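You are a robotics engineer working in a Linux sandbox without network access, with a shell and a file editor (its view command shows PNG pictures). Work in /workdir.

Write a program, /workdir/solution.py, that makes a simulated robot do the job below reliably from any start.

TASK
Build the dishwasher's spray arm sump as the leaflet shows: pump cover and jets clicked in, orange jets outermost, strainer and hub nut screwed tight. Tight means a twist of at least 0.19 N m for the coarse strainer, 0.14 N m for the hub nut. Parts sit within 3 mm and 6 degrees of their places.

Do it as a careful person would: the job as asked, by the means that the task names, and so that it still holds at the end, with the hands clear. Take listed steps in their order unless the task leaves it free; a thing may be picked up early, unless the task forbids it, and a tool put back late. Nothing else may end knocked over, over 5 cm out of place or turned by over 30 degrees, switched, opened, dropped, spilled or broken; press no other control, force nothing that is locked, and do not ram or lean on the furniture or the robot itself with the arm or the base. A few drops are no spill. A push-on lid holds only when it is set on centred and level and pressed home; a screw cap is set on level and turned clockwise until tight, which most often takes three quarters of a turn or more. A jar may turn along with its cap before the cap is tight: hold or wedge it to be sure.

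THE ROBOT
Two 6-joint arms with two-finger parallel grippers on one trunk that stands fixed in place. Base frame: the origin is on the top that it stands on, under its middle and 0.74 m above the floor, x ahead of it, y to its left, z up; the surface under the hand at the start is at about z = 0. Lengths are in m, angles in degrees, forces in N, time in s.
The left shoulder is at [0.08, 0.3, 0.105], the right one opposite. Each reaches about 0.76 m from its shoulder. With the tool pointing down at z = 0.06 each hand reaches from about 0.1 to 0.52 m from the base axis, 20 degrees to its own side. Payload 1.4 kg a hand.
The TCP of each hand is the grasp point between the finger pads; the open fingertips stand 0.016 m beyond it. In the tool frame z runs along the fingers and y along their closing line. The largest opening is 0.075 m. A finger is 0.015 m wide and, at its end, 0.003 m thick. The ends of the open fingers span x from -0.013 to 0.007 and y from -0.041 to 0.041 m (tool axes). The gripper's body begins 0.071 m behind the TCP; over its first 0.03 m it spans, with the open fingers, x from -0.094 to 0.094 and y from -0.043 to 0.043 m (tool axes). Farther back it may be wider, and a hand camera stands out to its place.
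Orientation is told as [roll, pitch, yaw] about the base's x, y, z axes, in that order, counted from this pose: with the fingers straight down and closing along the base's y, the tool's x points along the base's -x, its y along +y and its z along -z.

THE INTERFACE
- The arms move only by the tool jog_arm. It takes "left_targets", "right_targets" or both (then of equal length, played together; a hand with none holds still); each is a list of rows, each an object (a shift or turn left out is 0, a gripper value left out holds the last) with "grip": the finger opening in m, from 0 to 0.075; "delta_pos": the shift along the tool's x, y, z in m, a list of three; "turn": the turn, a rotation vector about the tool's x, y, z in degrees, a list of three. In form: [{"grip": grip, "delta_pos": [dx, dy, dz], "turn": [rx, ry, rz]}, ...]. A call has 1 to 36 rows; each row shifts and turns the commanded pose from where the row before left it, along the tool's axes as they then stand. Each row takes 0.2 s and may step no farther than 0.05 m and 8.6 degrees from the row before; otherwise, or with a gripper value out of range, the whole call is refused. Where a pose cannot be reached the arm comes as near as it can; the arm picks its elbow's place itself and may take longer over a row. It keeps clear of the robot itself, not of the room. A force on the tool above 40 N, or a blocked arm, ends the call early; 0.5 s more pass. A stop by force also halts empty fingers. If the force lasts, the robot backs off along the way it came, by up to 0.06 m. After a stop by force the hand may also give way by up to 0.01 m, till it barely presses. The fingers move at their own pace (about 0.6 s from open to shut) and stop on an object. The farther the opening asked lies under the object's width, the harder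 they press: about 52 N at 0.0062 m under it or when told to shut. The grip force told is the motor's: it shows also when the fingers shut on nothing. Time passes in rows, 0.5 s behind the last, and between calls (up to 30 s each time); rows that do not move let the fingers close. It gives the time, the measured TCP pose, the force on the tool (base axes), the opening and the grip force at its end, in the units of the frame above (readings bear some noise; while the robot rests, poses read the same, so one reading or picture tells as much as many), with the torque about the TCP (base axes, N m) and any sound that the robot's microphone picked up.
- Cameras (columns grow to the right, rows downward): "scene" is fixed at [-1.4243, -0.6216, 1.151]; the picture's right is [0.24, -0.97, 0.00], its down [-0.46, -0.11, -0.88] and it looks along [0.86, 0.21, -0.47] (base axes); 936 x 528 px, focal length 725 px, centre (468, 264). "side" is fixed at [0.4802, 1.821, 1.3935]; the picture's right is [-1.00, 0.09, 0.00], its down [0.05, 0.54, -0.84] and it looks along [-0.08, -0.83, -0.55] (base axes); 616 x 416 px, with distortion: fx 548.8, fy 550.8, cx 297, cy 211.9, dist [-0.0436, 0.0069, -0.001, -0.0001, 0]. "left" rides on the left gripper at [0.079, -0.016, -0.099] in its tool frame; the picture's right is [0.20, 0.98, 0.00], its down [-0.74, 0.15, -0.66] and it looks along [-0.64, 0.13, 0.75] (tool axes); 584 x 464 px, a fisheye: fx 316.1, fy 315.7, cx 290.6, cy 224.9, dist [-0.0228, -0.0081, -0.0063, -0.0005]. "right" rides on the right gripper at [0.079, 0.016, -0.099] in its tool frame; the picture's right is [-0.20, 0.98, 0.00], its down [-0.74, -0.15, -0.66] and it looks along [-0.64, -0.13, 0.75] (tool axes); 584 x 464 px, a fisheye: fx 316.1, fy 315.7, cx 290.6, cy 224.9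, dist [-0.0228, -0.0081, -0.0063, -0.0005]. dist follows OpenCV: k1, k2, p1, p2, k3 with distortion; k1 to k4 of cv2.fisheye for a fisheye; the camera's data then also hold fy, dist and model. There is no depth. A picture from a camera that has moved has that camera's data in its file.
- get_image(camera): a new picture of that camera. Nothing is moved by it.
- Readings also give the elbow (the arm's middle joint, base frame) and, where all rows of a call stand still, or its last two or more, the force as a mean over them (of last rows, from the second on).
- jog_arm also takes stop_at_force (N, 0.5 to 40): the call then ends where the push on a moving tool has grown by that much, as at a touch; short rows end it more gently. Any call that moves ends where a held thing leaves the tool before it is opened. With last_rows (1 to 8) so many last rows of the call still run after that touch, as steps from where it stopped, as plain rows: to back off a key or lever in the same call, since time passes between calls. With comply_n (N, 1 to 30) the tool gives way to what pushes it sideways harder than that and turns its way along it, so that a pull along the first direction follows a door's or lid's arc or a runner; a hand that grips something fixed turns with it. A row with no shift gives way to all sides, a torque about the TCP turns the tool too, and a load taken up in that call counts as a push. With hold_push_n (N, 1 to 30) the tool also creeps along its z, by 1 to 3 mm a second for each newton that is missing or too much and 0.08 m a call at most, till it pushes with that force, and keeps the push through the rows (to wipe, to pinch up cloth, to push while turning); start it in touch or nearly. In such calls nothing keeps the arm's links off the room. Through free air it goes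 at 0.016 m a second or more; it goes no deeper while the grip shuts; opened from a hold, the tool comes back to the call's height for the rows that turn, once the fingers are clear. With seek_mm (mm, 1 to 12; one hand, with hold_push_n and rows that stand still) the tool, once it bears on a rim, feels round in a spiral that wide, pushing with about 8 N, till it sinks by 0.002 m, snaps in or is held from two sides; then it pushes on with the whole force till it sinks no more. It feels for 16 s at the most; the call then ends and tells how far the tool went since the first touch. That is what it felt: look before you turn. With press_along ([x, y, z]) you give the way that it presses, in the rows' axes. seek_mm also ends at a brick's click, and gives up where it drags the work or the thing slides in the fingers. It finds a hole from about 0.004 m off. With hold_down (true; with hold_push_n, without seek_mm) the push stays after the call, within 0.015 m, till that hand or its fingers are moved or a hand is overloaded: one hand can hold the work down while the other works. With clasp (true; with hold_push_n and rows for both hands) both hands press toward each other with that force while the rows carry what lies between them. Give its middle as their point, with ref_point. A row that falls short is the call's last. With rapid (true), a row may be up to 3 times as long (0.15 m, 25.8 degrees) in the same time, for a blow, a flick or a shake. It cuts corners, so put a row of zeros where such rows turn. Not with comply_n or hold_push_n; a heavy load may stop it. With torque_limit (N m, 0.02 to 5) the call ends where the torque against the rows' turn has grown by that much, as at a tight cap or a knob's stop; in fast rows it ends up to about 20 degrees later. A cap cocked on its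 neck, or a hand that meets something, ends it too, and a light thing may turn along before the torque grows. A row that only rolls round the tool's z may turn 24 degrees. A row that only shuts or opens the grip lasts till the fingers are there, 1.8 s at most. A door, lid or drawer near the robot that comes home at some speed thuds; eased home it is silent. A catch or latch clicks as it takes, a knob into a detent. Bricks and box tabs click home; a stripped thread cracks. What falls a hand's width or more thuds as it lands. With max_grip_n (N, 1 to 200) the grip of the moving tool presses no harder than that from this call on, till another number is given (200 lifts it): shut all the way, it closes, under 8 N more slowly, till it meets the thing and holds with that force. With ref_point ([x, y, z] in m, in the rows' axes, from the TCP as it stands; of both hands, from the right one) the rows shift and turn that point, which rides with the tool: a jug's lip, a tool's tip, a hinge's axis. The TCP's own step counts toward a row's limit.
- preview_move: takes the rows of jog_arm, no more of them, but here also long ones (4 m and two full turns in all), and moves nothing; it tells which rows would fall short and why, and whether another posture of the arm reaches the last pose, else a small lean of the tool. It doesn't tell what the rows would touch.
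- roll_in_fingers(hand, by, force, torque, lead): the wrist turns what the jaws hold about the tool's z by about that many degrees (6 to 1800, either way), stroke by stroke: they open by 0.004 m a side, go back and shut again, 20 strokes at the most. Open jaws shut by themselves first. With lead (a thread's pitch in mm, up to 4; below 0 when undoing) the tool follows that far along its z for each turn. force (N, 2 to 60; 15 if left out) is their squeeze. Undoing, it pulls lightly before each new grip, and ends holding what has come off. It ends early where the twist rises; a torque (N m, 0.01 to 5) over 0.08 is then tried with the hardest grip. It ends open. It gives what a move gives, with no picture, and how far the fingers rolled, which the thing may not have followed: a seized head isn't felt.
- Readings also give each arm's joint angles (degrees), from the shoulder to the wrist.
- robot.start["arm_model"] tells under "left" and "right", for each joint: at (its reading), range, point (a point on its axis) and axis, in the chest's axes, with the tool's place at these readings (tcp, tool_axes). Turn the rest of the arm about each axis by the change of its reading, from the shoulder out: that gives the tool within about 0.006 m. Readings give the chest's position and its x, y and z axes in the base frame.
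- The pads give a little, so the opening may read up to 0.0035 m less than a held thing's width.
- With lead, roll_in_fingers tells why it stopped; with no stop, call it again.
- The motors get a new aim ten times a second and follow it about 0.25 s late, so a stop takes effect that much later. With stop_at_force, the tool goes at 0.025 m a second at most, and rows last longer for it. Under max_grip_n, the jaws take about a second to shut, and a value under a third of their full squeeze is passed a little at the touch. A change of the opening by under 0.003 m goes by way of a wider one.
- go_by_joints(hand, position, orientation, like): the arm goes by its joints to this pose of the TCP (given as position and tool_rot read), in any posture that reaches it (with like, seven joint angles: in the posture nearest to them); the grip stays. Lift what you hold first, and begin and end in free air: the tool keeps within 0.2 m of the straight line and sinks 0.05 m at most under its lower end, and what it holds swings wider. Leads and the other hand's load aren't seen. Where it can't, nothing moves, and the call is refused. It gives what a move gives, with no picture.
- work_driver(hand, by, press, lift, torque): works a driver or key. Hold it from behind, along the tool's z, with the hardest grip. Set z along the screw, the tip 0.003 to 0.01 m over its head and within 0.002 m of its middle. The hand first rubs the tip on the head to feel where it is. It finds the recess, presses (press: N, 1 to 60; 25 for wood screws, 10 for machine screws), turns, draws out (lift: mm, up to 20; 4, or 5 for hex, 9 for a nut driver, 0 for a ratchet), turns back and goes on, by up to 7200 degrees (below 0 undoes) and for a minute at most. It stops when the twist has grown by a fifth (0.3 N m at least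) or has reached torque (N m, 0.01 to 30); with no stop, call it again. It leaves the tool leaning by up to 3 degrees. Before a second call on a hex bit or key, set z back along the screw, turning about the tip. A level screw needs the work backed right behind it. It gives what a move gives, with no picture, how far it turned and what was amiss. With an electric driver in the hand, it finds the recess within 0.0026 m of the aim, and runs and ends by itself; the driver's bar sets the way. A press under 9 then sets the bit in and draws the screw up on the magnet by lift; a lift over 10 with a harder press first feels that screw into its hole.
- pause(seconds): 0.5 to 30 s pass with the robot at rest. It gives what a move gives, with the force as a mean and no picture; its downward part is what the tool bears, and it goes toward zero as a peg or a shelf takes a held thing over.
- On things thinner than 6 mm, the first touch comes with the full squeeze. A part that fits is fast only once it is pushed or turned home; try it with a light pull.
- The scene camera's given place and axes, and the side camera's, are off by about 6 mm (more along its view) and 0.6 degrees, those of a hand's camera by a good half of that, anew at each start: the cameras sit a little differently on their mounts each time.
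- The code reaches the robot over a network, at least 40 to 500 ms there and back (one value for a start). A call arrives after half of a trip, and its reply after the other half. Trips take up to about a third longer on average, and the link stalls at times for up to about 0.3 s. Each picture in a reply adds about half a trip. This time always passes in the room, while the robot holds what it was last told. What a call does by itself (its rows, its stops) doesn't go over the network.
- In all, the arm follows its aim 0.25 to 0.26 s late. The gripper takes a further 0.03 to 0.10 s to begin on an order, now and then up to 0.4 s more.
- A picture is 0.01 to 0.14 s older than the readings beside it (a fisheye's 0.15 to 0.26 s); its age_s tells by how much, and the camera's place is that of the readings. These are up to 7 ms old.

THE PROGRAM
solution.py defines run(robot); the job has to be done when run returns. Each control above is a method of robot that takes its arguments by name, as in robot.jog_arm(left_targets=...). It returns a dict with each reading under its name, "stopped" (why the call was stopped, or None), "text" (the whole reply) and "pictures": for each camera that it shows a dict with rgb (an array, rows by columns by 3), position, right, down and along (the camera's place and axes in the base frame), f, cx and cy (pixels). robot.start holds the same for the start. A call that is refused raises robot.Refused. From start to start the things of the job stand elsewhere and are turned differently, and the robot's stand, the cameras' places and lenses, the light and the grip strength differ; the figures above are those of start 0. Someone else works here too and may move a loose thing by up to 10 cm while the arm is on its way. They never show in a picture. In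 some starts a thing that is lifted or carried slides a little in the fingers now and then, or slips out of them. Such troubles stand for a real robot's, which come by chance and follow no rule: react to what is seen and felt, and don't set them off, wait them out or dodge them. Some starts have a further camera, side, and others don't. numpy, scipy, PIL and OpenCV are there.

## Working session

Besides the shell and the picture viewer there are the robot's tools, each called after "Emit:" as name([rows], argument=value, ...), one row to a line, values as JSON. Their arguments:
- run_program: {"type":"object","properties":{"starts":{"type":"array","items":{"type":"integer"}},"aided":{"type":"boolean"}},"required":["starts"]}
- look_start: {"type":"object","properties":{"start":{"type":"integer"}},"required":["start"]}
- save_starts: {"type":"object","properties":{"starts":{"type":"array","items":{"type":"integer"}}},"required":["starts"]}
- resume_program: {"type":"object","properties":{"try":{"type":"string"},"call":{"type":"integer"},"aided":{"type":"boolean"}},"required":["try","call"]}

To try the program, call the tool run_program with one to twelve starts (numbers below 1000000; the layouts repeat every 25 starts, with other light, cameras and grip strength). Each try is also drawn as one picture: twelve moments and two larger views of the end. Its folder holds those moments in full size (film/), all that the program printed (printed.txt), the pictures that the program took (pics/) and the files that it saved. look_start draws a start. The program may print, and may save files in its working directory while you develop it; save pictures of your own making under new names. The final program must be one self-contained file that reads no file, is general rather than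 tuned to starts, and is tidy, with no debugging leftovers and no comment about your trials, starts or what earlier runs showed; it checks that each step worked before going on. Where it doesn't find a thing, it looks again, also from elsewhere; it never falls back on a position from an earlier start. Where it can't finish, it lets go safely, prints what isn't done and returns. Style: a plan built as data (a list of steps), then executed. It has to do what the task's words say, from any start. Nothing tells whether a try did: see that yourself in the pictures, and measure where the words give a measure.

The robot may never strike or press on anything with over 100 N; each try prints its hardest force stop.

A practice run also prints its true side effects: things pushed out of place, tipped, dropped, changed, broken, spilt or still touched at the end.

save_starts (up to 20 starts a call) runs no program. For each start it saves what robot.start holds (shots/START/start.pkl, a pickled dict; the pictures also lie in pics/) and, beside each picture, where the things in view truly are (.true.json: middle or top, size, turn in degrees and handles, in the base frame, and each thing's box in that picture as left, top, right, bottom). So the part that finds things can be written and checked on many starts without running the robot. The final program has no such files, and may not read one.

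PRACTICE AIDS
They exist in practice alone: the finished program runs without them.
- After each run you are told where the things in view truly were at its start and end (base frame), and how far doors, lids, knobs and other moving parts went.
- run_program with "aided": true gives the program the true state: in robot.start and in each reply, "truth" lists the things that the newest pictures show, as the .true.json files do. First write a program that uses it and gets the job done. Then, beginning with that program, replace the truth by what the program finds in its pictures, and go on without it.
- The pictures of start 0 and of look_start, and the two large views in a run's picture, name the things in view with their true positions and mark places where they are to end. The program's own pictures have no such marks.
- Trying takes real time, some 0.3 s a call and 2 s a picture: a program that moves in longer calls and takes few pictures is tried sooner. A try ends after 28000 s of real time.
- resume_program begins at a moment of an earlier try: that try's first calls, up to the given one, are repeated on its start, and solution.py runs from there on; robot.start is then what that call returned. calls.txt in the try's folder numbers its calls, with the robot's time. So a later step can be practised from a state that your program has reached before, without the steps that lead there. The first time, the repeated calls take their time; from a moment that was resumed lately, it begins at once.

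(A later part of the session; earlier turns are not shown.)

```bash
cd /workdir && cat src/i_kinds.py src/j_finding.py src/k_bench.py
```

```text
from g_parts import *  # DEV
from f_arm import *  # DEV


# ---------------------------------------------------------------- kinds of things, and the plan

ALL_ROUND, ANY_LEAN = range(0, 360, 15), range(-180, 180, 5)


class Pinch:
    """A place to hold a part by, in mm: the point between the pads, the width there, and how far the
    fingertips pass it. The yaws and leans of the hand are those that the part's own body allows.
    The cost tells how much it is shunned."""

    def __init__(self, centre, width, depth, yaws=ALL_ROUND, leans=ANY_LEAN, cost=0):
        self.centre, self.width, self.cost = np.array(centre) * MM, width * MM, cost
        self.opening, self.all_round = min(OPEN, self.width + 0.014), yaws is ALL_ROUND
        self.yaw, lean = np.array(list(product(yaws, leans))).T
        turns = about(2, self.yaw) @ FINGERS_DOWN @ about(1, -lean)
        self.tools = frame(self.centre, turns) @ frame(Z * (depth * MM - TIP))

    def narrow(self):
        """The same pinch for a tight spot: the jaws open less."""
        twin = copy(self)
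        twin.opening, twin.cost = self.width + 0.007, self.cost + 12
        return twin


@dataclass(eq=False)
class Kind:
    """Seen from above it is a patch of paint, of such half sizes and so high. It may come to rest
    at any of its tilts, and may be set down at any of its lays. The period is the turn about its
    own axis after which it looks the same, 0 if it is round. A snug thing, once placed, has no play."""
    name: str
    shape: Shape
    patch: tuple = ()
    pinches: tuple = ()
    squeeze: float = 30
    tilts: tuple = (0,)
    lays: tuple = (0,)
    period: float = 0
    snug: bool = False

    def __post_init__(self):
        self.pieces = [np.vstack([piece, filled(piece, 0.012)]) for piece in self.shape.pieces()
                       if self.pinches]
        corners = np.vstack(self.shape.pieces())
        self.corners, self.height = corners, corners[:, 2].max()
        self.middle = Z * self.height / 2

    def resting(self, spot, turns):
        """The poses, so turned, in which its middle is above the spot and it reaches down to it."""
        drop = ((self.corners - self.middle) @ turns[..., 2, :, None]).min(-2)
        return frame(spot - turns @ self.middle - Z * drop, turns)


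@dataclass(eq=False)
class Thing:
    kind: Kind
    pose: np.ndarray
    placed: bool = False

    @property
    def solid(self):
        return self.kind.shape, self.pose

    @property
    def middle(self):
        return carry(self.pose, self.kind.middle)


TUB = Kind("tub", tub_shape(), (GREY, (80, 125), 55), period=360, snug=True)
JIG, BEHIND = Kind("board", board_shape(), snug=True), Kind("back", behind_board_shape())
CUP = Kind("cup", cup_shape(), (GREY, (26,), 85))
BOTTLE = Kind("bottle", bottle_shape(), (BLACK, (12,), 108))
VALVE = Kind("check valve", valve_shape(), (RED, (10,), 20), [Pinch((0, 0, 22), 19.3, 3)], 20,
             (0, 90), (90,), snug=True)
IMPELLER = Kind("impeller", impeller_shape(), (GREEN, (17,), 10), [
    Pinch((0, 0, 19.5), 14, 3, leans=range(-55, 96, 5)),
    Pinch((0, 0, 2), 34.5, 3, cost=8)], 20, (0, 35, 115, 180), (0, 15, 30, 45, 115), snug=True)
COVER = Kind("pump cover", cover_shape(), (WHITE, (28,), 22), [Pinch((0, 0, 16), 55.2, 6)], 40,
             (0, 90, 180), (0, 20, 90, 105), snug=True)
SCREEN = Kind("steel screen", screen_shape(), (GREY, (119, 74), 8), [
    Pinch((13.2, -30.3, 16), 50, 6, (90, 270), range(-35, 41, 5)),
    Pinch((13.2, -30.3, 16), 10, 6, (0, 180), range(-35, 41, 5))], 200, period=360)
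FILTER = Kind("fine filter", filter_shape(), (YELLOW, (29,), 55), [Pinch((0, 0, 55), 56.1, 4)], 30,
              (0, 90), (0, 90))
STRAINER = Kind("coarse strainer", strainer_shape(), (BLACK, (28,), 35), [
    Pinch((0, 0, 54), 11.2, 5, (0, 180), range(-45, 66, 5)),
    Pinch((0, 0, 54), 41.2, 5, (90, 270), range(-45, 66, 5)),
    Pinch((0, 0, 41.7), 55.4, 5)], 40, (0, 84), (0, 12, 84), 180)
WASHER = Kind("thrust washer", washer_shape(), (WHITE, (16,), 8), [Pinch((0, 0, 2), 32.2, 3)], 20)
SPRAY_ARM = Kind("spray arm", spray_arm_shape(), (WHITE, (148, 18), 14), [
    Pinch((x, 0, 10.5), width, 4, (0, 180), range(-40, 46, 5), abs(x) / 6)
    for x, width in ((0, 44.2), (-72, 37.4), (72, 37.4), (-112, 33), (112, 33))], 200, period=180)
NUT = Kind("hub nut", nut_shape(), (BLACK, (17,), 15), [Pinch((0, 0, 12), 32.2, 4)], 30,
           (0, 90, 180), (0, 20, 90, 105, 118))
BLUE_JET, ORANGE_JET = (Kind(name, jet_shape(paint), (paint, (8,), 21), [Pinch((0, 0, 16), 15.4, 3)], 40,
                             (0, 90), (90,))
                        for name, paint in (("blue jet", BLUE), ("orange jet", ORANGE)))


@dataclass(eq=False)
class Step:
    """What is done with a part, and where its foot belongs, in mm in the frames of the things that
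    it goes into. Heights are over that seat: at the gates the hand stops and looks, at the entry
    the part meets its hole, which has so much play, and under the depth it counts as in."""
    action: str
    kind: Kind
    seat: dict
    gates: tuple = ()
    entry: float = 0
    play: float = 1
    depth: float = 2.5
    yaws: tuple = ALL_ROUND
    rest: float = 0
    push: float = 6
    torque: float = 0

    def __str__(self):
        return f"{self.action} the {self.kind.name}"

    @property
    def rise(self):
        return (self.gates[1] - self.rest) * MM


def jet_step(kind, hole):
    return Step("click", kind, {SPRAY_ARM: (hole, 0, 8.2)}, (32, 15), 8, 0.8, push=15)


HUB = {TUB: (*POST, SHOULDER + 5)}
PLAN = [
    Step("insert", VALVE, {TUB: (*VALVE_SEAT, 30.5)}, (38, 20), 13, 2),
    Step("insert", IMPELLER, {TUB: (*PUMP, 26)}, (38, 20), 14),
    Step("click", COVER, {TUB: (*PUMP, 29)}, (44, 16), 7.5, push=18),
    Step("insert", SCREEN, {TUB: (0, 0, 68.7)}, (98, 52, 26), 6.5, 1.5, 3, yaws=(-90,)),
    Step("insert", FILTER, {TUB: (*WELL, 26), SCREEN: (-74, -10, -42.7)}, (72, 54), 46, 1.5),
    Step("screw", STRAINER, {FILTER: (0, 0, 22)}, (64, 47), 40, 2, 14, rest=6, torque=0.19),
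    Step("insert", WASHER, {TUB: (*POST, SHOULDER + 1)}, (56, 40), 33, depth=7, rest=4),
    Step("insert", SPRAY_ARM, HUB, (52, 36), 29),
    Step("screw", NUT, {TUB: (*POST, 132)}, (36, 20), 12.8, depth=15, rest=12.3, torque=0.14),
    jet_step(BLUE_JET, -JET_HOLES[0]),
    Step("align", SPRAY_ARM, HUB, yaws=(90,), play=10),
    jet_step(BLUE_JET, JET_HOLES[0]),
    *(jet_step(BLUE_JET, side * JET_HOLES[1]) for side in (-1, 1)),
    *(jet_step(ORANGE_JET, side * JET_HOLES[2]) for side in (-1, 1)),
    Step("align", SPRAY_ARM, HUB, yaws=(90,), play=2.5),
]
from i_kinds import *  # DEV
from devlog import say  # DEV


# ---------------------------------------------------------------- finding things

CELL = 0.0025
GRID = np.stack(np.meshgrid(np.arange(0.05, 0.68, CELL), np.arange(-0.8, 0.45, CELL), 0), -1)[:, :, 0]


def stains(views, paint, points, known):
    """For each point, the share of the views that see the paint there; near ones count more."""
    stained, seen = 0, 0.5
    for view in views:
        sight, clear = view.eye - points, view.beside(known)
        weight = np.abs(sight[..., 2]) / (sight ** 2).sum(-1) ** 2
        masks = sample(np.dstack([clear, clear & view.stain(paint)]).astype(np.float32), view.project(points))
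        stained, seen = stained + weight * masks[..., 1], seen + weight * masks[..., 0]
    return (stained / seen).astype(np.float32)


def patch_filter(sizes, yaw):
    """Weighs a round or oblong patch against the band around it."""
    band = 6 + min(sizes) / 3
    reach = int((np.linalg.norm(sizes) + band) * MM / CELL) + 1
    cells = np.stack(np.meshgrid(*[np.arange(-reach, reach + 1)] * 2), -1) * CELL / MM @ about(2, yaw)[:2, :2]
    outside = (np.abs(cells) - sizes).max(-1) if len(sizes) == 2 else np.hypot(*cells.T) - sizes[0]
    inside, around = outside <= 0, (outside > 2) & (outside <= band)
    return inside / inside.sum() - 1.5 * around / around.sum()


def spots(views, kind, floor, known=()):
    """Places and yaws at which the views show a patch like that of this kind, the likeliest first.
    The floor tells the height of each cell, and is below zero where nothing is sought."""
    paint, sizes, height = kind.patch
    shares = stains(views, paint, GRID + Z * (floor[..., None] + height * MM), known)
    yaws = range(0, 180, 6) if len(sizes) == 2 else [0]
    fits = np.array([cv2.filter2D(shares, -1, patch_filter(sizes, yaw), borderType=cv2.BORDER_CONSTANT)
                     for yaw in yaws])
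    best = fits.max(0) * (floor >= 0)
    while best.max() > 0.1:
        cell = np.unravel_index(best.argmax(), best.shape)
        say('   spot', kind.name, float(best.max()), GRID[cell] * 1000, yaws[fits[:, cell[0], cell[1]].argmax()])  # DEV
        yield GRID[cell] + Z * floor[cell], yaws[fits[:, cell[0], cell[1]].argmax()]
        best[np.linalg.norm(GRID - GRID[cell], axis=-1) < (min(sizes) + 8) * MM] = 0


def best_views(views, kind, pose, others, count=3):
    def worth(view):
        return len(view.visible(kind.shape, pose, others).point) / np.linalg.norm(view.eye - pose[:3, 3]) ** 2
    return sorted(views, key=worth)[-count:]


def merit(match):
    return match.count * (1 - 0.4 / max(match.support, 0.01))


def identify(views, kind, spot, yaw, others):
    """The best match among the ways in which a thing of this kind can lie on the spot."""
    views = best_views(views, kind, kind.resting(spot, about(2, yaw)), others)
    step = 45 if len(kind.patch[1]) == 1 else 180
    matches = []
    for tilt in kind.tilts:
        turns = [about(2, toward) @ about(1, tilt) @ about(2, yaw + own)
                 for toward in (range(0, 360, 30) if tilt % 180 else [0])
                 for own in range(0, kind.period or 1, step)]
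        for pose in kind.resting(spot + Z * 0.003, np.array(turns)):
            ways = freedom(carry(pose, kind.middle), 0.005, (8, 8, 12 if step < 90 or tilt else 3))
            matches.append(refine(views, kind.shape, pose, ways, others, (8, 6, 4, 3, 2, 1.5)))
        say('     tilt', tilt, [(round(merit(m)), round(m.support, 2), round(angle_between(m.pose[:3, 2], Z))) for m in sorted(matches[-len(turns):], key=merit)[::-1][:3]].__repr__().replace('np.float64', ''))  # DEV
    return max(matches, key=merit)


def find(views, kind, floor, known, others):
    """Where a thing of this kind lies beside the known pieces, or None."""
    matches = []
    for spot, yaw in islice(spots(views, kind, floor, known), 8):
        match = identify(views, kind, spot, yaw, others)
        if match.support > 0.54 and match.count > 20:
            matches.append(match)
            if match.support > 0.65:
                break
    say('  find', kind.name, [x for m in matches for x in (m.support * 100, m.count, *carry(m.pose, kind.middle) * 1000, angle_between(m.pose[:3, 2], Z))])  # DEV
    return max(matches, key=merit).pose if matches else None


def find_sump(view, sump, ways):
    """Where the sump stands, as far as a view that may be off in these ways tells, or None."""
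    flat = np.zeros(GRID.shape[:2])
    for spot, yaw in islice(spots([view], TUB, flat), 3):
        free = np.vstack([freedom(spot, (0.012, 0.012, 0), (0, 0, 4)), ways])
        guesses = frame(spot, about(2, yaw + np.array([0, 180])))
        match, guess = max(((search(view, sump, guess, free), guess) for guess in guesses),
                           key=lambda pair: pair[0].count)
        say('  sump', match.support, int(match.count), match.pose[:3, 3] * 1000, bearing(match.pose[:3, 0]))  # DEV
        if match.support > 0.55 and match.count > 150:
            amounts = np.linalg.lstsq(free.T, twist_of(match.pose @ inverse(guess)), rcond=None)[0]
            return screw(amounts[:6] @ free[:6]) @ guess
    return None
from j_finding import *  # DEV


# ---------------------------------------------------------------- keeping track of things

LOOSE = [SCREEN, SPRAY_ARM, CUP, BOTTLE, FILTER, COVER, STRAINER, IMPELLER, VALVE, NUT, WASHER,
         *[BLUE_JET] * 4, *[ORANGE_JET] * 2]


class Bench:
    """The things on the table and the one in the hand, as the hand's camera has seen them."""

    def __init__(self, arm, robot):
        self.arm, self.robot = arm, Thing(robot, np.eye(4), True)
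        self.things = [self.robot] + [Thing(kind, np.eye(4), True) for kind in (TUB, JIG, BEHIND)]
        self.held = self.pinch = self.hold = self.first_hold = None
        self.located, self.alarms, self.match = False, 0, Match(None, 0, 0, None)

    def one(self, kind):
        return next(thing for thing in self.things if thing.kind is kind)

    def loose(self):
        return [thing for thing in self.things if not thing.placed and thing is not self.held]

    def jets(self):
        return [thing for thing in self.things if thing.kind in (BLUE_JET, ORANGE_JET) and thing.placed]

    def solids(self, *without):
        return [thing.solid for thing in self.things if thing not in (*without, self.held)]

    def screens(self, *without):
        return [(Group(self.solids(self.one(BEHIND), *without)), np.eye(4))]

    def room(self, *without):
        return Room(self.solids(*without))

    def put(self, thing, pose):
        for jet in self.jets() if thing.kind is SPRAY_ARM else ():
            jet.pose = pose @ inverse(thing.pose) @ jet.pose
        thing.pose = pose

    # -- the hand and what it holds

    def look(self, *unsure):
        """Takes a picture, and from it learns how the held part sits and where the hand is."""
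        arm, view = self.arm, self.arm.picture()
        if self.held:
            self.see_hold(view)
            view.free = view.beside(carry(self.hold, piece) for piece in self.held.kind.pieces)
        view.pose = arm.pose @ arm.mount
        before, match = arm.pose, Match(np.eye(4), 0, 0, 0)  # DEV
        if self.located:
            marks = [thing for thing in self.things if thing not in (*unsure, self.held)
                     and (thing.kind.snug if thing.placed else thing.kind.pinches and not self.held)]
            scene = Group([thing.solid for thing in marks], self.solids(*marks))
            match = self.match = search(view, scene, np.eye(4), 1.5 * arm.drift.ways(), keep=2)
            if match.count > 30 and match.support > (0.4 if match.count > 100 else 0.5):
                arm.correct(inverse(match.pose) @ arm.pose, match.spread)
        view.pose = arm.pose @ arm.mount
        if self.held:
            self.held.pose = arm.pose @ self.hold
        n = devlog.view(view, self, match)  # DEV
        say('  look', n, match.support, int(match.count), 'moved', (arm.pose - before)[:3, 3] * 1000, spin_of(arm.pose @ inverse(before)), 'resid', (inverse(match.pose) @ before - arm.pose)[:3, 3] * 1000, devlog.truth(arm, self.held))  # DEV
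        return view

    def take(self, thing, pinch, closing):
        """The jaws have shut on a part; they have centred it and turned it square to the pads."""
        hold = inverse(self.arm.pose) @ thing.pose
        centre = carry(hold, pinch.centre)
        hold = shifted(turn_about(centre, swing(hold[:3, :3] @ closing, Y)) @ hold, -Y * centre[1])
        self.held, self.pinch, self.hold, self.first_hold = thing, pinch, hold, hold

    def see_hold(self, view):
        shape, centre = self.held.kind.shape, carry(self.first_hold, self.pinch.centre)
        others = [(Group(self.solids()), inverse(self.arm.pose))]
        snug = freedom(centre, (0.001, 0.0004, 0.001), (0.5, 0.5, 0.5))
        loose = freedom(centre, (0.006, 0.0006, 0.006), (1.5, 12, 1.5))
        match = refine([view], shape, self.first_hold, snug, others)
        slid = search(view, shape, self.first_hold, loose, others)
        if slid.count > 1.15 * match.count + 3 and slid.support > max(match.support, 0.45):
            match, self.first_hold = slid, slid.pose
            say('  SLID')  # DEV
        say('  hold', match.support, int(match.count), slid.support, int(slid.count), 'centre', carry(match.pose, self.pinch.centre) * 1000, 'turn', spin_of(match.pose @ inverse(self.first_hold)))  # DEV
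        if match.support > 0.3:
            self.hold = match.pose

    # -- the things

    def sight(self, thing, view, shift, yaw, rise=0.001):
        """Brings a thing's pose up to date, if the view shows it within these bounds."""
        tilt = 0.2 if angle_between(thing.pose[:3, 2], Z) < 3 else 1.5
        ways = np.vstack([freedom(thing.middle, (shift, shift, rise), (tilt, tilt, yaw)),
                          self.arm.drift.ways()])
        match = search(view, thing.kind.shape, thing.pose, ways, self.screens(thing))
        say('  sight', thing.kind.name, match.support, int(match.count), 'by', (carry(match.pose, thing.kind.middle) - thing.middle) * 1000, spin_of(match.pose @ inverse(thing.pose)), 'at', carry(match.pose, thing.kind.middle) * 1000, devlog.truth(self.arm, thing))  # DEV
        seen = match.support > 0.4 and match.count > 10
        if seen:
            self.put(thing, match.pose)
        return seen

    def check_unmoved(self, view, *without):
        """Makes sure that the sump and the loose things in view are where they were last seen."""
        if self.match.support < 0.28 and self.match.count > 100 * self.match.support:
            raise Trouble("the sump has been moved")
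        for thing in self.loose() if self.alarms < 3 else ():
            if thing not in without and np.linalg.norm(thing.middle - view.eye) < 0.3:
                ways = freedom(thing.middle, 0.003, 1)
                match = refine([view], *thing.solid, ways, self.screens(thing), (6, 3, 1.5))
                if match.support < 0.2 and match.count > 30 * match.support:
                    self.alarms += 1
                    say('  unmoved?', thing.kind.name, match.support, match.count, thing.middle * 1000)  # DEV
                    raise Trouble(f"the {thing.kind.name} has been moved")

    def locate_sump(self, view):
        """Finds the sump, with all that is built into it, wherever the latest view shows it."""
        if self.match.support > 0.5 and self.match.count > 150:
            return True
        into = inverse(self.one(TUB).pose)
        stays = (self.robot, self.one(BEHIND) if self.located else None)
        built = [thing for thing in self.things if thing.placed and thing not in stays]
        sump = Group(*([(thing.kind.shape, into @ thing.pose) for thing in built if thing.kind.snug == snug]
                       for snug in (True, False)))
        pose = find_sump(view, sump, self.arm.drift.ways())
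        if pose is not None:
            for thing in built:
                thing.pose = pose @ into @ thing.pose
            self.arm.drift.shaken(0.003)
            self.located = True
        return pose is not None

    def confirm(self, thing, views):
        """Tells if several views together show a thing where it was, and brings it up to date."""
        others = self.screens(thing)
        match = refine(best_views(views, thing.kind, thing.pose, others), *thing.solid,
                       freedom(thing.middle, 0.002, 2), others)
        say('  confirm', thing.kind.name, match.support, int(match.count), (carry(match.pose, thing.kind.middle) - thing.middle) * 1000)  # DEV
        if match.support > 0.54 and match.count > 20:
            self.put(thing, match.pose)
            return True
        return False

    def missing(self):
        kinds = list(LOOSE)
        for thing in self.things:
            if thing.kind in kinds:
                kinds.remove(thing.kind)
        return kinds

    def floor(self, top):
        """How high each cell of the grid lies, up to the top; below zero where no part can be fetched."""
        self.robot.pose = screw(self.arm.drift.state[:6])
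        floor = np.minimum(Room([thing.solid for thing in self.things if thing.placed]).height(GRID), top)
        barred = Room([self.robot.solid, self.one(BEHIND).solid]).height(GRID) > 0
        return np.where(barred | (np.linalg.norm(GRID - self.arm.chain.base, axis=-1) > 0.68), -MM, floor)

    def find_loose(self, views, in_sump=False, kinds=None):
        """Looks in the views for all that is missing: beside the tub, or else in it."""
        floor = self.floor(1 if in_sump else BOARD * MM)
        unmasked = (self.robot.kind, JIG, BEHIND, *((TUB, SCREEN, SPRAY_ARM) if in_sump else ()))
        for kind in kinds or self.missing():
            known = Group([thing.solid for thing in self.things if thing is not self.held and not (
                thing.placed and thing.kind in unmasked)]).pieces()
            pose = find(views, kind, floor, known, self.screens())
            if pose is not None:
                self.things.append(Thing(kind, pose))
                say('   ', devlog.truth(self.arm, self.things[-1], True))  # DEV

    def find_turn(self, thing, views):
        """Finds how far a placed thing has swung round on its axis."""
        ways = freedom(thing.middle, 0.001, (0.5, 0.5, 5))
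        views = best_views(views, thing.kind, thing.pose, self.screens(thing))
        matches = [refine(views, thing.kind.shape, turn_about(thing.middle, Z * yaw) @ thing.pose, ways,
                          self.screens(thing, *self.jets()), (8, 6, 4, 3, 2, 1.5))
                   for yaw in range(-90, 90, 6)]
        self.put(thing, max(matches, key=merit).pose)
```

```bash
cd /workdir && cat src/l_hand.py src/m_choosing.py
```

```text
from k_bench import *  # DEV


# ---------------------------------------------------------------- handling parts

BACK = frame(-Z * 0.03)
STROKE = -180


class Hand:
    """Rates grasps, and picks up, carries, pushes, turns and lets go of parts."""

    def __init__(self, arm, bench):
        self.arm, self.bench, self.grasped = arm, bench, None

    # -- what the hand can do

    def rate(self, tools, pinch, room, rise=0):
        """How well the hand fits at each of these poses; minus infinity where it does not."""
        _, first, copies = np.unique(np.rint(tools.reshape(-1, 16) * 1e4).astype(int), axis=0,
                                     return_index=True, return_inverse=True)
        poses = tools.reshape(-1, 4, 4)[first]
        slack = np.min([self.arm.chain.slack(each)
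                        for each in (poses, poses @ BACK, shifted(poses, Z * rise))], axis=0)
        fits = (slack > SLACK) & (poses[:, 2, 2] < -0.3)
        poses, opened, shut = poses[fits], self.arm.points(pinch.opening), self.arm.points(pinch.width)
        ends = [points[points[:, 2] > TIP - 0.012] for points in (opened, shut)]
        tips = room.clearance(poses, np.vstack(ends))
        body = np.minimum(room.clearance(poses, opened[opened[:, 2] <= TIP - 0.012]),
                          room.clearance(poses @ BACK, opened))
        ease = np.minimum(body, 13) + np.minimum(tips, 6) + np.minimum(slack[fits], 14) / 2
        upright = -poses[:, 2, 2] - np.abs(poses[:, 2, 1])
        score = np.full(len(fits), -np.inf)
        score[fits] = np.where((tips >= 0) & (body >= 2), 20 + ease + 12 * upright, -np.inf)
        return score[copies.ravel()].reshape(tools.shape[:-2])

    def stroke(self, tools, pinch, room, pivot, degrees):
        """By how many of so many degrees the hand can turn about an upright axis from each pose."""
        count = int(np.ceil(abs(degrees) / 15))
        turns = np.array([turn_about(pivot, Z * angle) for angle in np.linspace(0, degrees, count + 1)[1:]])
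        fits = np.isfinite(self.rate(turns[:, None] @ tools, pinch, room))
        return np.cumprod(fits, axis=0).sum(0) * abs(degrees) / count

    # -- moving

    def go(self, poses, **options):
        done = self.arm.follow(poses, **options)
        self.check_grip()
        if not done:
            raise Trouble("the arm was stopped: " + str(self.arm.reply["stopped"]))

    def move(self, goal, step=0.01, **options):
        self.go(straight(self.arm.pose, goal, step), **options)

    def check_grip(self):
        bench, thing = self.bench, self.bench.held
        if thing and self.arm.opening < bench.pinch.width - 0.006:
            bench.held = None
            raise Trouble(f"the {thing.kind.name} has left the fingers")

    def settle(self, goal, point, within):
        """Creeps to a goal near by, till the readings put a point of the hand there."""
        for _ in range(5):
            miss = self.arm.miss(goal, point, within)
            say('  miss', miss * np.repeat(within, (2, 1, 2, 1)) * [1000, 1000, 1000, 1, 1, 1], 'way', self.arm.way, 'fr', self.arm.friction * 10)  # DEV
            if np.abs(miss).max() < 1:
                return True
            self.arm.nudge(goal, point, within)
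            self.check_grip()
            if np.linalg.norm(self.arm.force) > 16:
                self.arm.ease()
                return False
        return np.abs(self.arm.miss(goal, point, within)).max() < 2.5

    def travel(self, goal, opening=None):
        arm, bench = self.arm, self.bench
        points = arm.points(opening)
        if bench.held:
            points = np.vstack([points, carry(bench.hold, np.vstack(bench.held.kind.pieces))])
        path = arm.route(goal, bench.room(), points)
        if path is None:
            raise Trouble("there is no clear way for the hand")
        self.go(path, grip=opening)

    # -- handling

    def see(self, thing, view, shift, yaw):
        if not self.bench.sight(thing, view, shift, yaw):
            raise Trouble(f"the {thing.kind.name} is not where it was")

    def grasp(self, thing, pinch, tool, rung=6):
        """Goes to a part, looks where it is by now, and shuts the jaws on it."""
        arm, bench = self.arm, self.bench
        say('grasp', thing.kind.name, 'width', pinch.width * 1000, 'tool z', (thing.pose @ tool)[:3, 2] * 100, 'joints', arm.chain.solve(thing.pose @ tool))  # DEV
        ladder = arm.ladder(thing.pose @ tool @ BACK)
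        self.travel(ladder[min(len(ladder) - 1, rung)], pinch.opening)
        view = bench.look(thing)
        bench.check_unmoved(view, thing)
        self.see(thing, view, 0.004, 4)
        if rung:
            self.move(thing.pose @ tool @ frame(-Z * 0.022), 0.015)
            self.see(thing, bench.look(thing), 0.002, 2)
        self.settle(thing.pose @ tool @ frame(-Z * 0.018), Z * TIP, (0.002, 0.006, 3, 4))
        self.move(thing.pose @ tool @ frame(-Z * 0.004), 0.005)
        self.shut(thing, pinch, tool)

    def shut(self, thing, pinch, tool):
        arm, bench = self.arm, self.bench
        bench.sight(thing, bench.look(thing), 0.0007, 1, 0.0005)
        if not self.settle(thing.pose @ tool, Z * TIP, (0.0015, 0.0012, 2, 3)):
            raise Trouble(f"the fingers do not get round the {thing.kind.name}")
        arm.grip(0, thing.kind.squeeze)
        if not -0.005 < arm.opening - pinch.width < 0.003:
            arm.grip(pinch.opening)
            raise Trouble(f"the jaws have not shut on the {thing.kind.name}")
        self.grasped = thing.pose
        bench.take(thing, pinch, tool[:3, 1])

    def pick(self, thing, pinch, tool):
        self.grasp(thing, pinch, tool)
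        thing.placed = False
        self.move(shifted(self.arm.pose, Z * 0.015), 0.006, free=False)
        self.bench.look()

    def lay(self, pose):
        """Sets the held part down on the table or the board."""
        arm, bench = self.arm, self.bench
        self.travel(shifted(pose, Z * 0.03) @ inverse(bench.hold))
        bench.check_unmoved(bench.look())
        self.move(shifted(pose, Z * 0.008) @ inverse(bench.hold), 0.006)
        bench.look()
        for height in (0.004, -0.001):
            arm.nudge(shifted(pose, Z * height) @ inverse(bench.hold), bench.hold[:3, 3], (0.004, 0.001, 2, 6),
                      free=height > 0)
        self.let_go()

    def seek(self, force):
        """Feels round for the hole under the held part, and presses the part into it."""
        arm = self.arm
        down = -arm.pose[2, :3]
        if arm.send([], rest=10, hold_push_n=force, press_along=down.tolist(), seek_mm=3):
            arm.lost_aim()
            if arm.follow(straight(arm.pose, shifted(arm.pose, -Z * 0.005), 0.002), free=False, stop_at_force=1):
                arm.aim = arm.solve(shifted(arm.pose, -Z * 0.012))
        self.check_grip()

    def orbit(self, pivot, degrees, step=5, sink=0):
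        """The poses of the hand as it turns about an upright axis."""
        start = shifted(self.arm.pose, -Z * sink)
        return [turn_about(pivot, Z * angle) @ start
                for angle in np.linspace(0, degrees, int(abs(degrees) / step) + 2)]

    def twist(self, pivot, degrees, torque):
        """Screws the held part on by up to so many degrees. Tells if it has come tight."""
        arm = self.arm
        path = self.orbit(pivot, degrees, 4, 0.003)
        arm.follow(path, free=False, torque_limit=0.1)
        self.check_grip()
        say('  TW stroke', degrees, 'Tz', float(arm.torque[2]), 'left', gap(arm.pose, path[-1])[1], 'z', (arm.pose @ self.bench.hold)[2, 3] * 1000)  # DEV
        if arm.reply["stopped"]:
            for pose in self.orbit(pivot, -min(30, gap(arm.pose, path[-1])[1] + 6), 1.2, 0.002):
                if arm.torque[2] > torque:
                    break
                self.go([pose], free=False)
                say('   TW cmd', bearing(pose[:3, 1]), 'got', bearing(arm.pose[:3, 1]), 'Tz', float(arm.torque[2]), 'w', arm.opening * 1000)  # DEV
        return arm.torque[2] > torque

    def release(self):
        arm, bench = self.arm, self.bench
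        bench.held.pose, bench.held = arm.pose @ bench.hold, None
        arm.drift.shaken(0.001)
        arm.ease()
        arm.grip(bench.pinch.opening)

    def let_go(self):
        self.release()
        self.move(self.arm.pose @ BACK, 0.008)

    def wind_back(self, pivot, degrees, pinch, tool):
        """Takes a fresh hold of a round part, so many degrees back from where the hand has turned it."""
        thing = self.bench.held
        self.release()
        thing.pose = frame(np.append(pivot[:2], thing.pose[2, 3]), self.grasped[:3, :3])
        end = thing.pose @ tool
        self.go([turn_about(pivot, Z * angle) @ end for angle in np.linspace(degrees, 0, int(abs(degrees) / 7) + 2)])
        self.shut(thing, pinch, tool)
from l_hand import *  # DEV


# ---------------------------------------------------------------- choosing grasps

def both_ends(here, there):
    return np.minimum(here, there) + (here + there) / 4


class Planner:
    """Chooses how to hold a part, so that it can be taken from where it lies to where it goes."""

    def __init__(self, hand):
        self.hand, self.bench = hand, hand.bench

    def seats(self, step):
        turns = about(2, np.array(step.yaws))
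        seats = [self.bench.one(kind).pose @ frame(np.array(at) * MM, turns) for kind, at in step.seat.items()]
        return frame(np.mean(seats, axis=0)[:, :3, 3], seats[0][:, :3, :3])

    def rate_seats(self, step, tools, pinch, room):
        """For each yaw of the seat and each of these grasps, how well the part can be set in."""
        seats = self.seats(step)
        free = room.clearance(shifted(seats, Z * step.gates[0] * MM), np.vstack(step.kind.pieces)) >= 9
        score = np.full((len(seats), len(tools)), -np.inf)
        score[free] = self.hand.rate(shifted(seats[free], Z * step.rest * MM)[:, None] @ tools, pinch, room, step.rise)
        return score

    def grasps(self, thing, room):
        """For each of its pinches, the grasps by which a part can be picked up, with their ratings."""
        if thing is self.bench.held:
            yield self.bench.pinch, inverse(self.bench.hold)[None], np.array([60])
            return
        for wide in thing.kind.pinches:
            for pinch in (wide, wide.narrow()):
                here = self.hand.rate(thing.pose @ pinch.tools, pinch, room, 0.015)
                if (here > 0).any():
                    yield pinch, pinch.tools[here > 0], np.maximum(here[here > 0] - pinch.cost, 1)
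                if (here > 0).mean() > 0.05:
                    break

    def best_grasp(self, thing, step):
        """The pinch and the hand's pose on the part that suit both ends of its way, or None."""
        room, options = self.bench.room(thing), []
        for pinch, tools, here in self.grasps(thing, room):
            there = self.rate_seats(step, tools, pinch, room).max(0)
            score = both_ends(here, there)
            options.append((score.max(), pinch, tools[score.argmax()]))
            say('  option', pinch.width * 1000, len(tools), (there > 0).sum(), here[score.argmax()], there[score.argmax()])  # DEV
        score, *grasp = max(options, key=lambda option: option[0], default=(0,))
        return grasp if score > 0 else None

    def free_spots(self, room):
        """A few level places within easy reach that lie far from all things and from each other."""
        heights = room.height(GRID)
        away = GRID - self.hand.arm.chain.base
        level = (cv2.dilate(heights, None) == cv2.erode(heights, None)) & (heights < (BOARD + 1) * MM)
        space = cv2.distanceTransform(level.astype(np.uint8), cv2.DIST_L2, 5) * CELL
        space *= (np.abs(np.linalg.norm(away, axis=-1) - 0.32) < 0.12) & (np.abs(bearing(away) - 10) < 60)
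        for _ in range(4):
            cell = np.unravel_index(space.argmax(), space.shape)
            if space[cell] > 0.035:
                yield GRID[cell] + Z * heights[cell]
            space[np.linalg.norm(GRID - GRID[cell], axis=-1) < 0.09] = 0

    def best_lay(self, thing, step):
        """How to set a part down anew: whether it can then be taken to its seat, the pose to set
        it down in, and the grasp for that."""
        kind, room, options = thing.kind, self.bench.room(thing), []
        grasps, toward = list(self.grasps(thing, room)), about(2, np.array(ALL_ROUND))
        onward = [(pinch, pinch.tools[pinch.yaw % 180 == 0]) for pinch in kind.pinches if pinch.all_round]
        onward = [(pinch, tools[self.rate_seats(step, tools, pinch, room).max(0) > 0]) for pinch, tools in onward]
        for spot, tilt in product(self.free_spots(room), {sign * lay for lay in kind.lays for sign in (-1, 1)}):
            settled = np.sign(tilt) * min(kind.tilts, key=lambda rest: abs(rest - 90)) * (abs(tilt) > 45)
            lying = kind.resting(spot, toward @ about(1, settled))
            helps = np.full(len(lying), settled == 0)
            for pinch, tools in onward if settled else ():
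                helps |= (self.hand.rate(lying[:, None] @ tools, pinch, room, 0.015) > 35).any(1)
            worth = 100 * helps - 0.4 * abs(tilt - settled) - 0.1 * abs(settled)
            for pinch, tools, here in grasps:
                square = about(2, 90 - bearing(tools[:, :3, 1]))
                poses = kind.resting(spot, (toward @ about(1, tilt))[:, None] @ square)
                clear = room.clearance(shifted(poses[:, 0], Z * 0.008), np.vstack(kind.pieces)) >= 9
                score = both_ends(here, self.hand.rate(poses @ tools, pinch, room, 0.015))
                score = np.where(clear[:, None], score + worth[:, None], -np.inf)
                turn, grasp = np.unravel_index(score.argmax(), score.shape)
                options.append((score.max(), helps[turn], poses[turn, grasp], (pinch, tools[grasp])))
        score, *lay = max(options, key=lambda option: option[0], default=(0,))
        if score <= 0:
            raise Trouble(f"the {kind.name} cannot be taken hold of where it lies")
        say('  lay', score, lay[0], carry(lay[1], kind.middle) * 1000, 'axis', lay[1][:3, 2] * 100)  # DEV
        return lay

    def best_stroke(self, thing, pivot, degrees):
        """The grasp from which a seated part can be turned by the most of so many degrees."""
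        room, options = self.bench.room(thing), []
        for pinch in thing.kind.pinches[:2]:
            score = self.hand.rate(thing.pose @ pinch.tools, pinch, room)
            tools, score = pinch.tools[score > 0], score[score > 0]
            if len(tools):
                reach = self.hand.stroke(thing.pose @ tools, pinch, room, pivot, degrees)
                best = (reach + score).argmax()
                options.append((reach[best] + score[best], reach[best], pinch, tools[best]))
        _, reach, *grasp = max(options, key=lambda option: option[0], default=(0, 0))
        if not reach:
            raise Trouble(f"the hand has no room to turn the {thing.kind.name}")
        return reach * np.sign(degrees), grasp
```

```bash
cd /workdir && cat src/n_job.py
```

```text
from m_choosing import *  # DEV


# ---------------------------------------------------------------- the job

STOWED = (35, -25, 100, 88, 0, 0)
LOOKOUTS = ([(facing, -5, 78, 90, 25, -85) for facing in (8, 30, 52, -14, -36, -58, -80, -102)],
            [(facing, 10, 62, 90, -25, 85) for facing in (-91, -69, -47, -25, -3, 19, 41, 63)])
WRIST_FRICTION = 0.23


class Job:
    """The right arm carries out the steps; each action is a method that raises Trouble if it fails."""

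    ATTEMPTS = 5

    def __init__(self, robot):
        self.robot = robot
        self.arm, self.idle_arm = Arm(robot, "right"), Arm(robot, "left")
        body = Shape().tube(60, 0, 400)
        for arm in (self.arm, self.idle_arm):
            body.tube(57, 0, 145, arm.chain.base[:2] / MM)
        self.bench = Bench(self.arm, Kind("robot", body))
        self.hand = Hand(self.arm, self.bench)
        self.planner = Planner(self.hand)
        self.oriented = self.surveyed = False
        self.parts, self.failures = {}, 0

    def carry_out(self, step):
        """Tries a step till it has worked, looking at everything anew after each failure."""
        for self.failures in range(self.ATTEMPTS):
            say('=====', step.action, step.kind.name, self.failures)  # DEV
            try:
                if not self.oriented:
                    self.orient()
                if not self.surveyed and not self.bench.held:
                    self.survey()
                getattr(self, step.action)(step)
                return True
            except (Trouble, self.robot.Refused, np.linalg.LinAlgError) as trouble:
                print(f"{step}: {trouble}")
                say('TROUBLE', str(trouble))  # DEV
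                self.oriented = self.surveyed = False
        return False

    # -- looking round

    def prepare(self):
        self.idle_arm.follow(self.idle_arm.overhead(STOWED))
        mounted = self.arm.find_mount(self.robot.start["pictures"]["right"])
        for joints in LOOKOUTS[0]:
            if not mounted:
                self.arm.follow(self.arm.overhead(joints))
                mounted = self.arm.find_mount(self.robot.get_image(camera="right")["pictures"]["right"])
        say('mount', mounted)  # DEV

    def look_from(self, joints):
        self.hand.go(self.arm.overhead(joints))
        return self.bench.look()

    def orient(self):
        """Frees the hand from the work, takes it up and finds the sump."""
        bench = self.bench
        if bench.held and bench.held.placed:
            self.hand.let_go()
        if not bench.held and self.arm.opening < 0.004:
            self.arm.grip(0.008)
        for joints in LOOKOUTS[0] + LOOKOUTS[1]:
            if bench.locate_sump(self.look_from(joints)):
                break
        else:
            raise Trouble("the sump is nowhere to be seen")
        for thing in bench.things:
            if thing.placed and thing.kind is SPRAY_ARM:
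                bench.find_turn(thing, [bench.look()])
        self.oriented = True

    def survey(self):
        """Finds all loose things. If a part stays missing, it looks from elsewhere, and in the tub."""
        bench, views = self.bench, []
        doubted = bench.loose()
        bench.things = [thing for thing in bench.things if thing not in doubted]
        for lookouts in LOOKOUTS:
            views += [self.look_from(joints) for joints in lookouts]
            bench.things += [thing for thing in doubted if bench.confirm(thing, views)]
            doubted = []
            bench.find_loose(views)
            if not any(kind.pinches for kind in bench.missing()):
                break
        else:
            bench.find_loose(views, in_sump=True)
        self.surveyed = True

    # -- bringing a part to its seat

    def fetch(self, step):
        """Picks up a part for this step, setting it down first if no grasp suits its seat."""
        bench, hand, planner = self.bench, self.hand, self.planner
        for _ in range(4):
            things = [bench.held] if bench.held else [thing for thing in bench.loose() if thing.kind is step.kind]
            if not things:
                raise Trouble(f"no {step.kind.name} is to be seen")
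            afresh = bench.held and self.failures > 1 and 0 in step.kind.lays
            for thing in () if afresh else things:
                grasp = planner.best_grasp(thing, step)
                if grasp:
                    if not bench.held:
                        hand.pick(thing, *grasp)
                    self.parts[step] = thing
                    return thing
            _, pose, grasp = planner.best_lay(things[0], step)
            if not bench.held:
                hand.pick(things[0], *grasp)
            hand.lay(pose)
            self.find_again(things[0])
        raise Trouble(f"the {step.kind.name} cannot be turned the right way up")

    def find_again(self, thing):
        """Sees how a part that was set down has come to rest."""
        arm, bench = self.arm, self.bench
        bench.things.remove(thing)
        views = []
        for rung in (4, 7):
            self.hand.go(arm.ladder(arm.pose)[1:rung + 1], grip=OPEN)
            views.append(bench.look())
        bench.find_loose(views, kinds=[thing.kind])
        if thing.kind in bench.missing():
            self.survey()

    def set_in(self, step):
        """Brings the held part over its seat, lowers it from gate to gate and feels it in."""
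        arm, bench, hand = self.arm, self.bench, self.hand
        thing, room, snaps = bench.held, bench.room(), arm.snaps
        score = self.planner.rate_seats(step, inverse(bench.hold)[None], bench.pinch, room)[:, 0]
        if step.torque:
            seats = shifted(self.planner.seats(step), Z * step.rest * MM)
            score += hand.stroke(seats @ inverse(bench.hold), bench.pinch, room, seats[0, :3, 3], STROKE) / 20
        if score.max() < 0:
            raise Trouble(f"the {thing.kind.name} cannot be set in as it is held")
        within = (step.play * MM / 2, 0.002, 1, 0.4 if step.kind is SCREEN else 6)
        loose = [bench.one(kind) for kind in step.seat if kind is not TUB]

        def seat():
            return self.planner.seats(step)[score.argmax()]

        def tool_at(height):
            return shifted(seat(), Z * height * MM) @ inverse(bench.hold)

        def height_now():
            return (arm.pose @ bench.hold - seat())[2, 3] / MM

        def measure():
            view = bench.look(*loose)
            seen = [bench.sight(base, view, 0.001, 3) for base in loose]
            say('  seat off', (thing.pose - seat())[:3, 3] / MM, spin_of(thing.pose @ inverse(seat())))  # DEV
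            return view, all(seen)

        def lower(height):
            if height_now() > height + 14:
                hand.move(tool_at(height + 8), 0.005)
            hand.settle(tool_at(height), bench.hold[:3, 3], within)

        def feel_in():
            lower(step.entry + 3)
            arm.nudge(tool_at(max(step.entry - 6, step.rest - 3)), bench.hold[:3, 3], within, free=False)
            say('  probe got', height_now())  # DEV
            if height_now() > max(step.entry - 2.5, step.depth):
                arm.ease()
                measure()  # DEV
                hand.seek(step.push)
                say('  sought', height_now())  # DEV
            if height_now() > step.rest + 5:
                hand.move(tool_at(step.rest + 3), 0.004, free=False)
            if arm.snaps == snaps:
                arm.nudge(tool_at(step.rest - 2), bench.hold[:3, 3], within, free=False)
            say('  down', height_now())  # DEV
            for share in (1, 1.3, 1.6) if step.action == "click" and height_now() < step.entry - 2 else ():
                if arm.snaps == snaps:
                    arm.lean_on(seat()[:3, 3], -Z * step.push * share)
                    arm.ease()
            arm.ease()
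            hand.check_grip()

        say('seat', score.max(), 'joints', arm.chain.solve(tool_at(0)))  # DEV
        ladder = arm.ladder(tool_at(step.gates[1]))
        hand.travel(ladder[min(len(ladder) - 1, round((step.gates[0] - step.gates[1]) / 10))])
        view, seen = measure()
        bench.check_unmoved(view)
        if not seen and step.action == "click":
            raise Trouble("the place for the part is not where it was")
        for gate in step.gates[1:]:
            for _ in range(3):
                lower(gate)
                measure()
                if np.abs(arm.miss(tool_at(gate), bench.hold[:3, 3], within)).max() < 2:
                    break
        for _ in range(3):
            feel_in()
            if step.action == "click" and arm.snaps == snaps:
                hand.move(shifted(arm.pose, Z * 0.006), 0.002, free=False)
            measure()
            if arm.snaps > snaps or height_now() < step.depth:
                thing.placed = True
                return
            hand.move(tool_at(step.gates[-1] + 3), 0.005, free=False)
            measure()
            lower(step.gates[-1])
            measure()
        raise Trouble(f"the {thing.kind.name} does not go in")

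    def check_seated(self, thing, step):
        """Makes sure by sight, if need be from farther up, that a part sits in its place."""
        arm, bench = self.arm, self.bench
        for rung in (0, 5, 8):
            if rung:
                self.hand.go(arm.ladder(arm.pose)[:rung + 1])
            view, seats = bench.look(thing), self.planner.seats(step)
            seat = seats[0] if len(seats) == 1 else frame(seats[0, :3, 3], about(2, bearing(thing.pose[:3, 0])))
            thing.pose = seat
            if bench.sight(thing, view, 0.0015, 2, 0.002):
                off = (thing.pose - seat)[:3, 3] / MM
                say('  SEATED', off)  # DEV
                if np.hypot(*off[:2]) < 3.5 and off[2] < max(step.depth, 2.5) + 0.5:
                    return
        thing.placed = False
        raise Trouble(f"the {thing.kind.name} does not sit in its place")

    # -- the actions

    def placed_part(self, step):
        thing = self.parts.get(step)
        return thing if thing and thing.placed else None

    def insert(self, step):
        if not self.placed_part(step):
            self.fetch(step)
            self.set_in(step)
            self.hand.let_go()
        self.check_seated(self.parts[step], step)

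    click = insert

    def screw(self, step):
        """Sets a part on its thread and turns it, stroke by stroke, till it is tight."""
        arm, bench, hand = self.arm, self.bench, self.hand
        if not self.placed_part(step):
            self.fetch(step)
            self.set_in(step)
        thing, grasp, turned = self.parts[step], None, 0
        while turned > -3600:
            pivot = self.planner.seats(step)[0, :3, 3]
            if not bench.held:
                degrees, grasp = self.planner.best_stroke(thing, pivot, STROKE)
                hand.grasp(thing, *grasp, 0)
            elif not grasp:
                degrees = -hand.stroke(arm.pose[None], bench.pinch, bench.room(), pivot, STROKE)[0]
            if hand.twist(pivot, degrees, step.torque + WRIST_FRICTION):
                hand.let_go()
                return self.check_seated(thing, step)
            turned += min(degrees, -30)
            if grasp and not thing.kind.period:
                hand.wind_back(pivot, degrees, *grasp)
            else:
                hand.let_go()
                bench.sight(thing, bench.look(thing), 0.001, 8, 0.002)
            say('  AFTER', turned, thing.middle * 1000)  # DEV
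        raise Trouble(f"the {thing.kind.name} does not come tight")

    def align(self, step):
        """Swings the spray arm into line, within so many degrees of play, by its outermost jet."""
        arm, bench, hand = self.arm, self.bench, self.hand
        thing = bench.one(step.kind)
        for _ in range(4):
            seat = self.planner.seats(step)[0]
            bench.put(thing, frame(seat[:3, 3], about(2, bearing(thing.pose[:3, 0]))))
            hand.see(thing, bench.look(), 0.001, 5)
            off = wrap(bearing(seat[:3, 0]) - bearing(thing.pose[:3, 0]), thing.kind.period)
            say('  align', off)  # DEV
            if abs(off) < step.play:
                return
            jet = max(bench.jets(), key=lambda jet: np.linalg.norm(jet.middle - thing.middle))
            degrees, grasp = self.planner.best_stroke(jet, seat[:3, 3], off)
            hand.grasp(jet, *grasp, 0)
            before, path = jet.pose, hand.orbit(seat[:3, 3], degrees)
            hand.go(path, free=False)
            arm.nudge(path[-1], bench.hold[:3, 3], (0.001, 0.004, 3, 6), free=False)
            hand.let_go()
            swung = wrap(bearing(jet.middle - seat[:3, 3]) - bearing((before - seat)[:3, 3]))
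            jet.pose = before
            bench.put(thing, turn_about(seat[:3, 3], Z * swung) @ thing.pose)
        raise Trouble(f"the {thing.kind.name} does not stay in line")

    def withdraw(self, step):
        """Lets go of whatever is still held, and takes the hand up and away."""
        bench = self.bench
        try:
            if bench.held and not bench.held.placed:
                self.hand.lay(self.planner.best_lay(bench.held, step)[1])
            elif bench.held:
                self.hand.let_go()
        except (Trouble, self.robot.Refused) as trouble:
            print(f"While letting go: {trouble}")
        self.arm.follow(self.arm.overhead(LOOKOUTS[0][4]))


def run(robot):
    job = Job(robot)
    job.prepare()
    for index, step in enumerate(PLAN):
        if not job.carry_out(step):
            print("Not done:", "; ".join(map(str, PLAN[index:])))
            break
    else:
        print("The sump is built.")
    job.withdraw(step)
```

```bash
cd /workdir && cat dev/lg; ls runs | tail -8; cat runs/015_start88/printed.txt | tail -30; grep -n "=====" runs/015_start88/dev.txt
```

```text
#!/bin/bash
# lg run from-pattern [to-pattern] : compact log; M=1 keeps miss lines and plain calls
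awk -v a="$2" -v b="${3:-@@@@}" '$0~b&&on&&NR>s{print;exit} $0~a&&!on{on=1;s=NR} on' /workdir/runs/$1*/dev.txt | sed -E 's/hardest press[^|]*(\| stops so far: [0-9]+)?//' | if [ -z "$M" ]; then grep -vE "^    c[0-9]+ .*lag \[[^]]*\] *$|^  option|^  miss|spot |  tilt |confirm "; else cat; fi | sed -e 's/ resid \[[^]]*\]//' -e 's/ lag \[[^]]*\]//' -e 's/ T\[[^]]*\]//' -e 's/ way \[.*//' -e 's/\.0\([] ]\)/\1/g' -e 's/  */ /g' | cut -c1-${W:-200}
014_start55
014_start56
014_start57
015_start75
015_start76
015_start83
015_start88
015_start97
screw the coarse strainer: the arm was stopped: stopped in row 24 (right hand): the arm was blocked (forearm on something outside); the commanded pose is now the measured one
screw the coarse strainer: the arm was stopped: stopped in row 10 (right hand): the arm was blocked (forearm on something outside); the commanded pose is now the measured one
screw the coarse strainer: the fingers do not get round the coarse strainer
screw the coarse strainer: the fingers do not get round the coarse strainer
insert the thrust washer: the jaws have not shut on the thrust washer
screw the hub nut: the hub nut does not come tight
click the blue jet: the blue jet does not sit in its place
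click the blue jet: the blue jet cannot be set in as it is held
click the blue jet: the blue jet cannot be taken hold of where it lies
click the blue jet: the blue jet cannot be taken hold of where it lies
click the blue jet: the blue jet cannot be taken hold of where it lies
click the blue jet: the blue jet cannot be taken hold of where it lies
Not done: click the blue jet; click the blue jet; click the blue jet; click the orange jet; click the orange jet; align the spray arm
While letting go: the blue jet cannot be taken hold of where it lies
3:===== insert check valve 0
160:===== insert impeller 0
239:===== click pump cover 0
298:===== insert steel screen 0
389:===== insert fine filter 0
459:===== screw coarse strainer 0
465:===== screw coarse strainer 1
501:===== screw coarse strainer 2
606:===== screw coarse strainer 3
666:===== screw coarse strainer 4
1103:===== insert thrust washer 0
1126:===== insert thrust washer 1
1220:===== insert spray arm 0
1301:===== screw hub nut 0
2939:===== screw hub nut 1
3031:===== click blue jet 0
3199:===== click blue jet 1
3312:===== align spray arm 0
3347:===== click blue jet 0
3373:===== click blue jet 1
3381:===== click blue jet 2
3389:===== click blue jet 3
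3397:===== click blue jet 4
```

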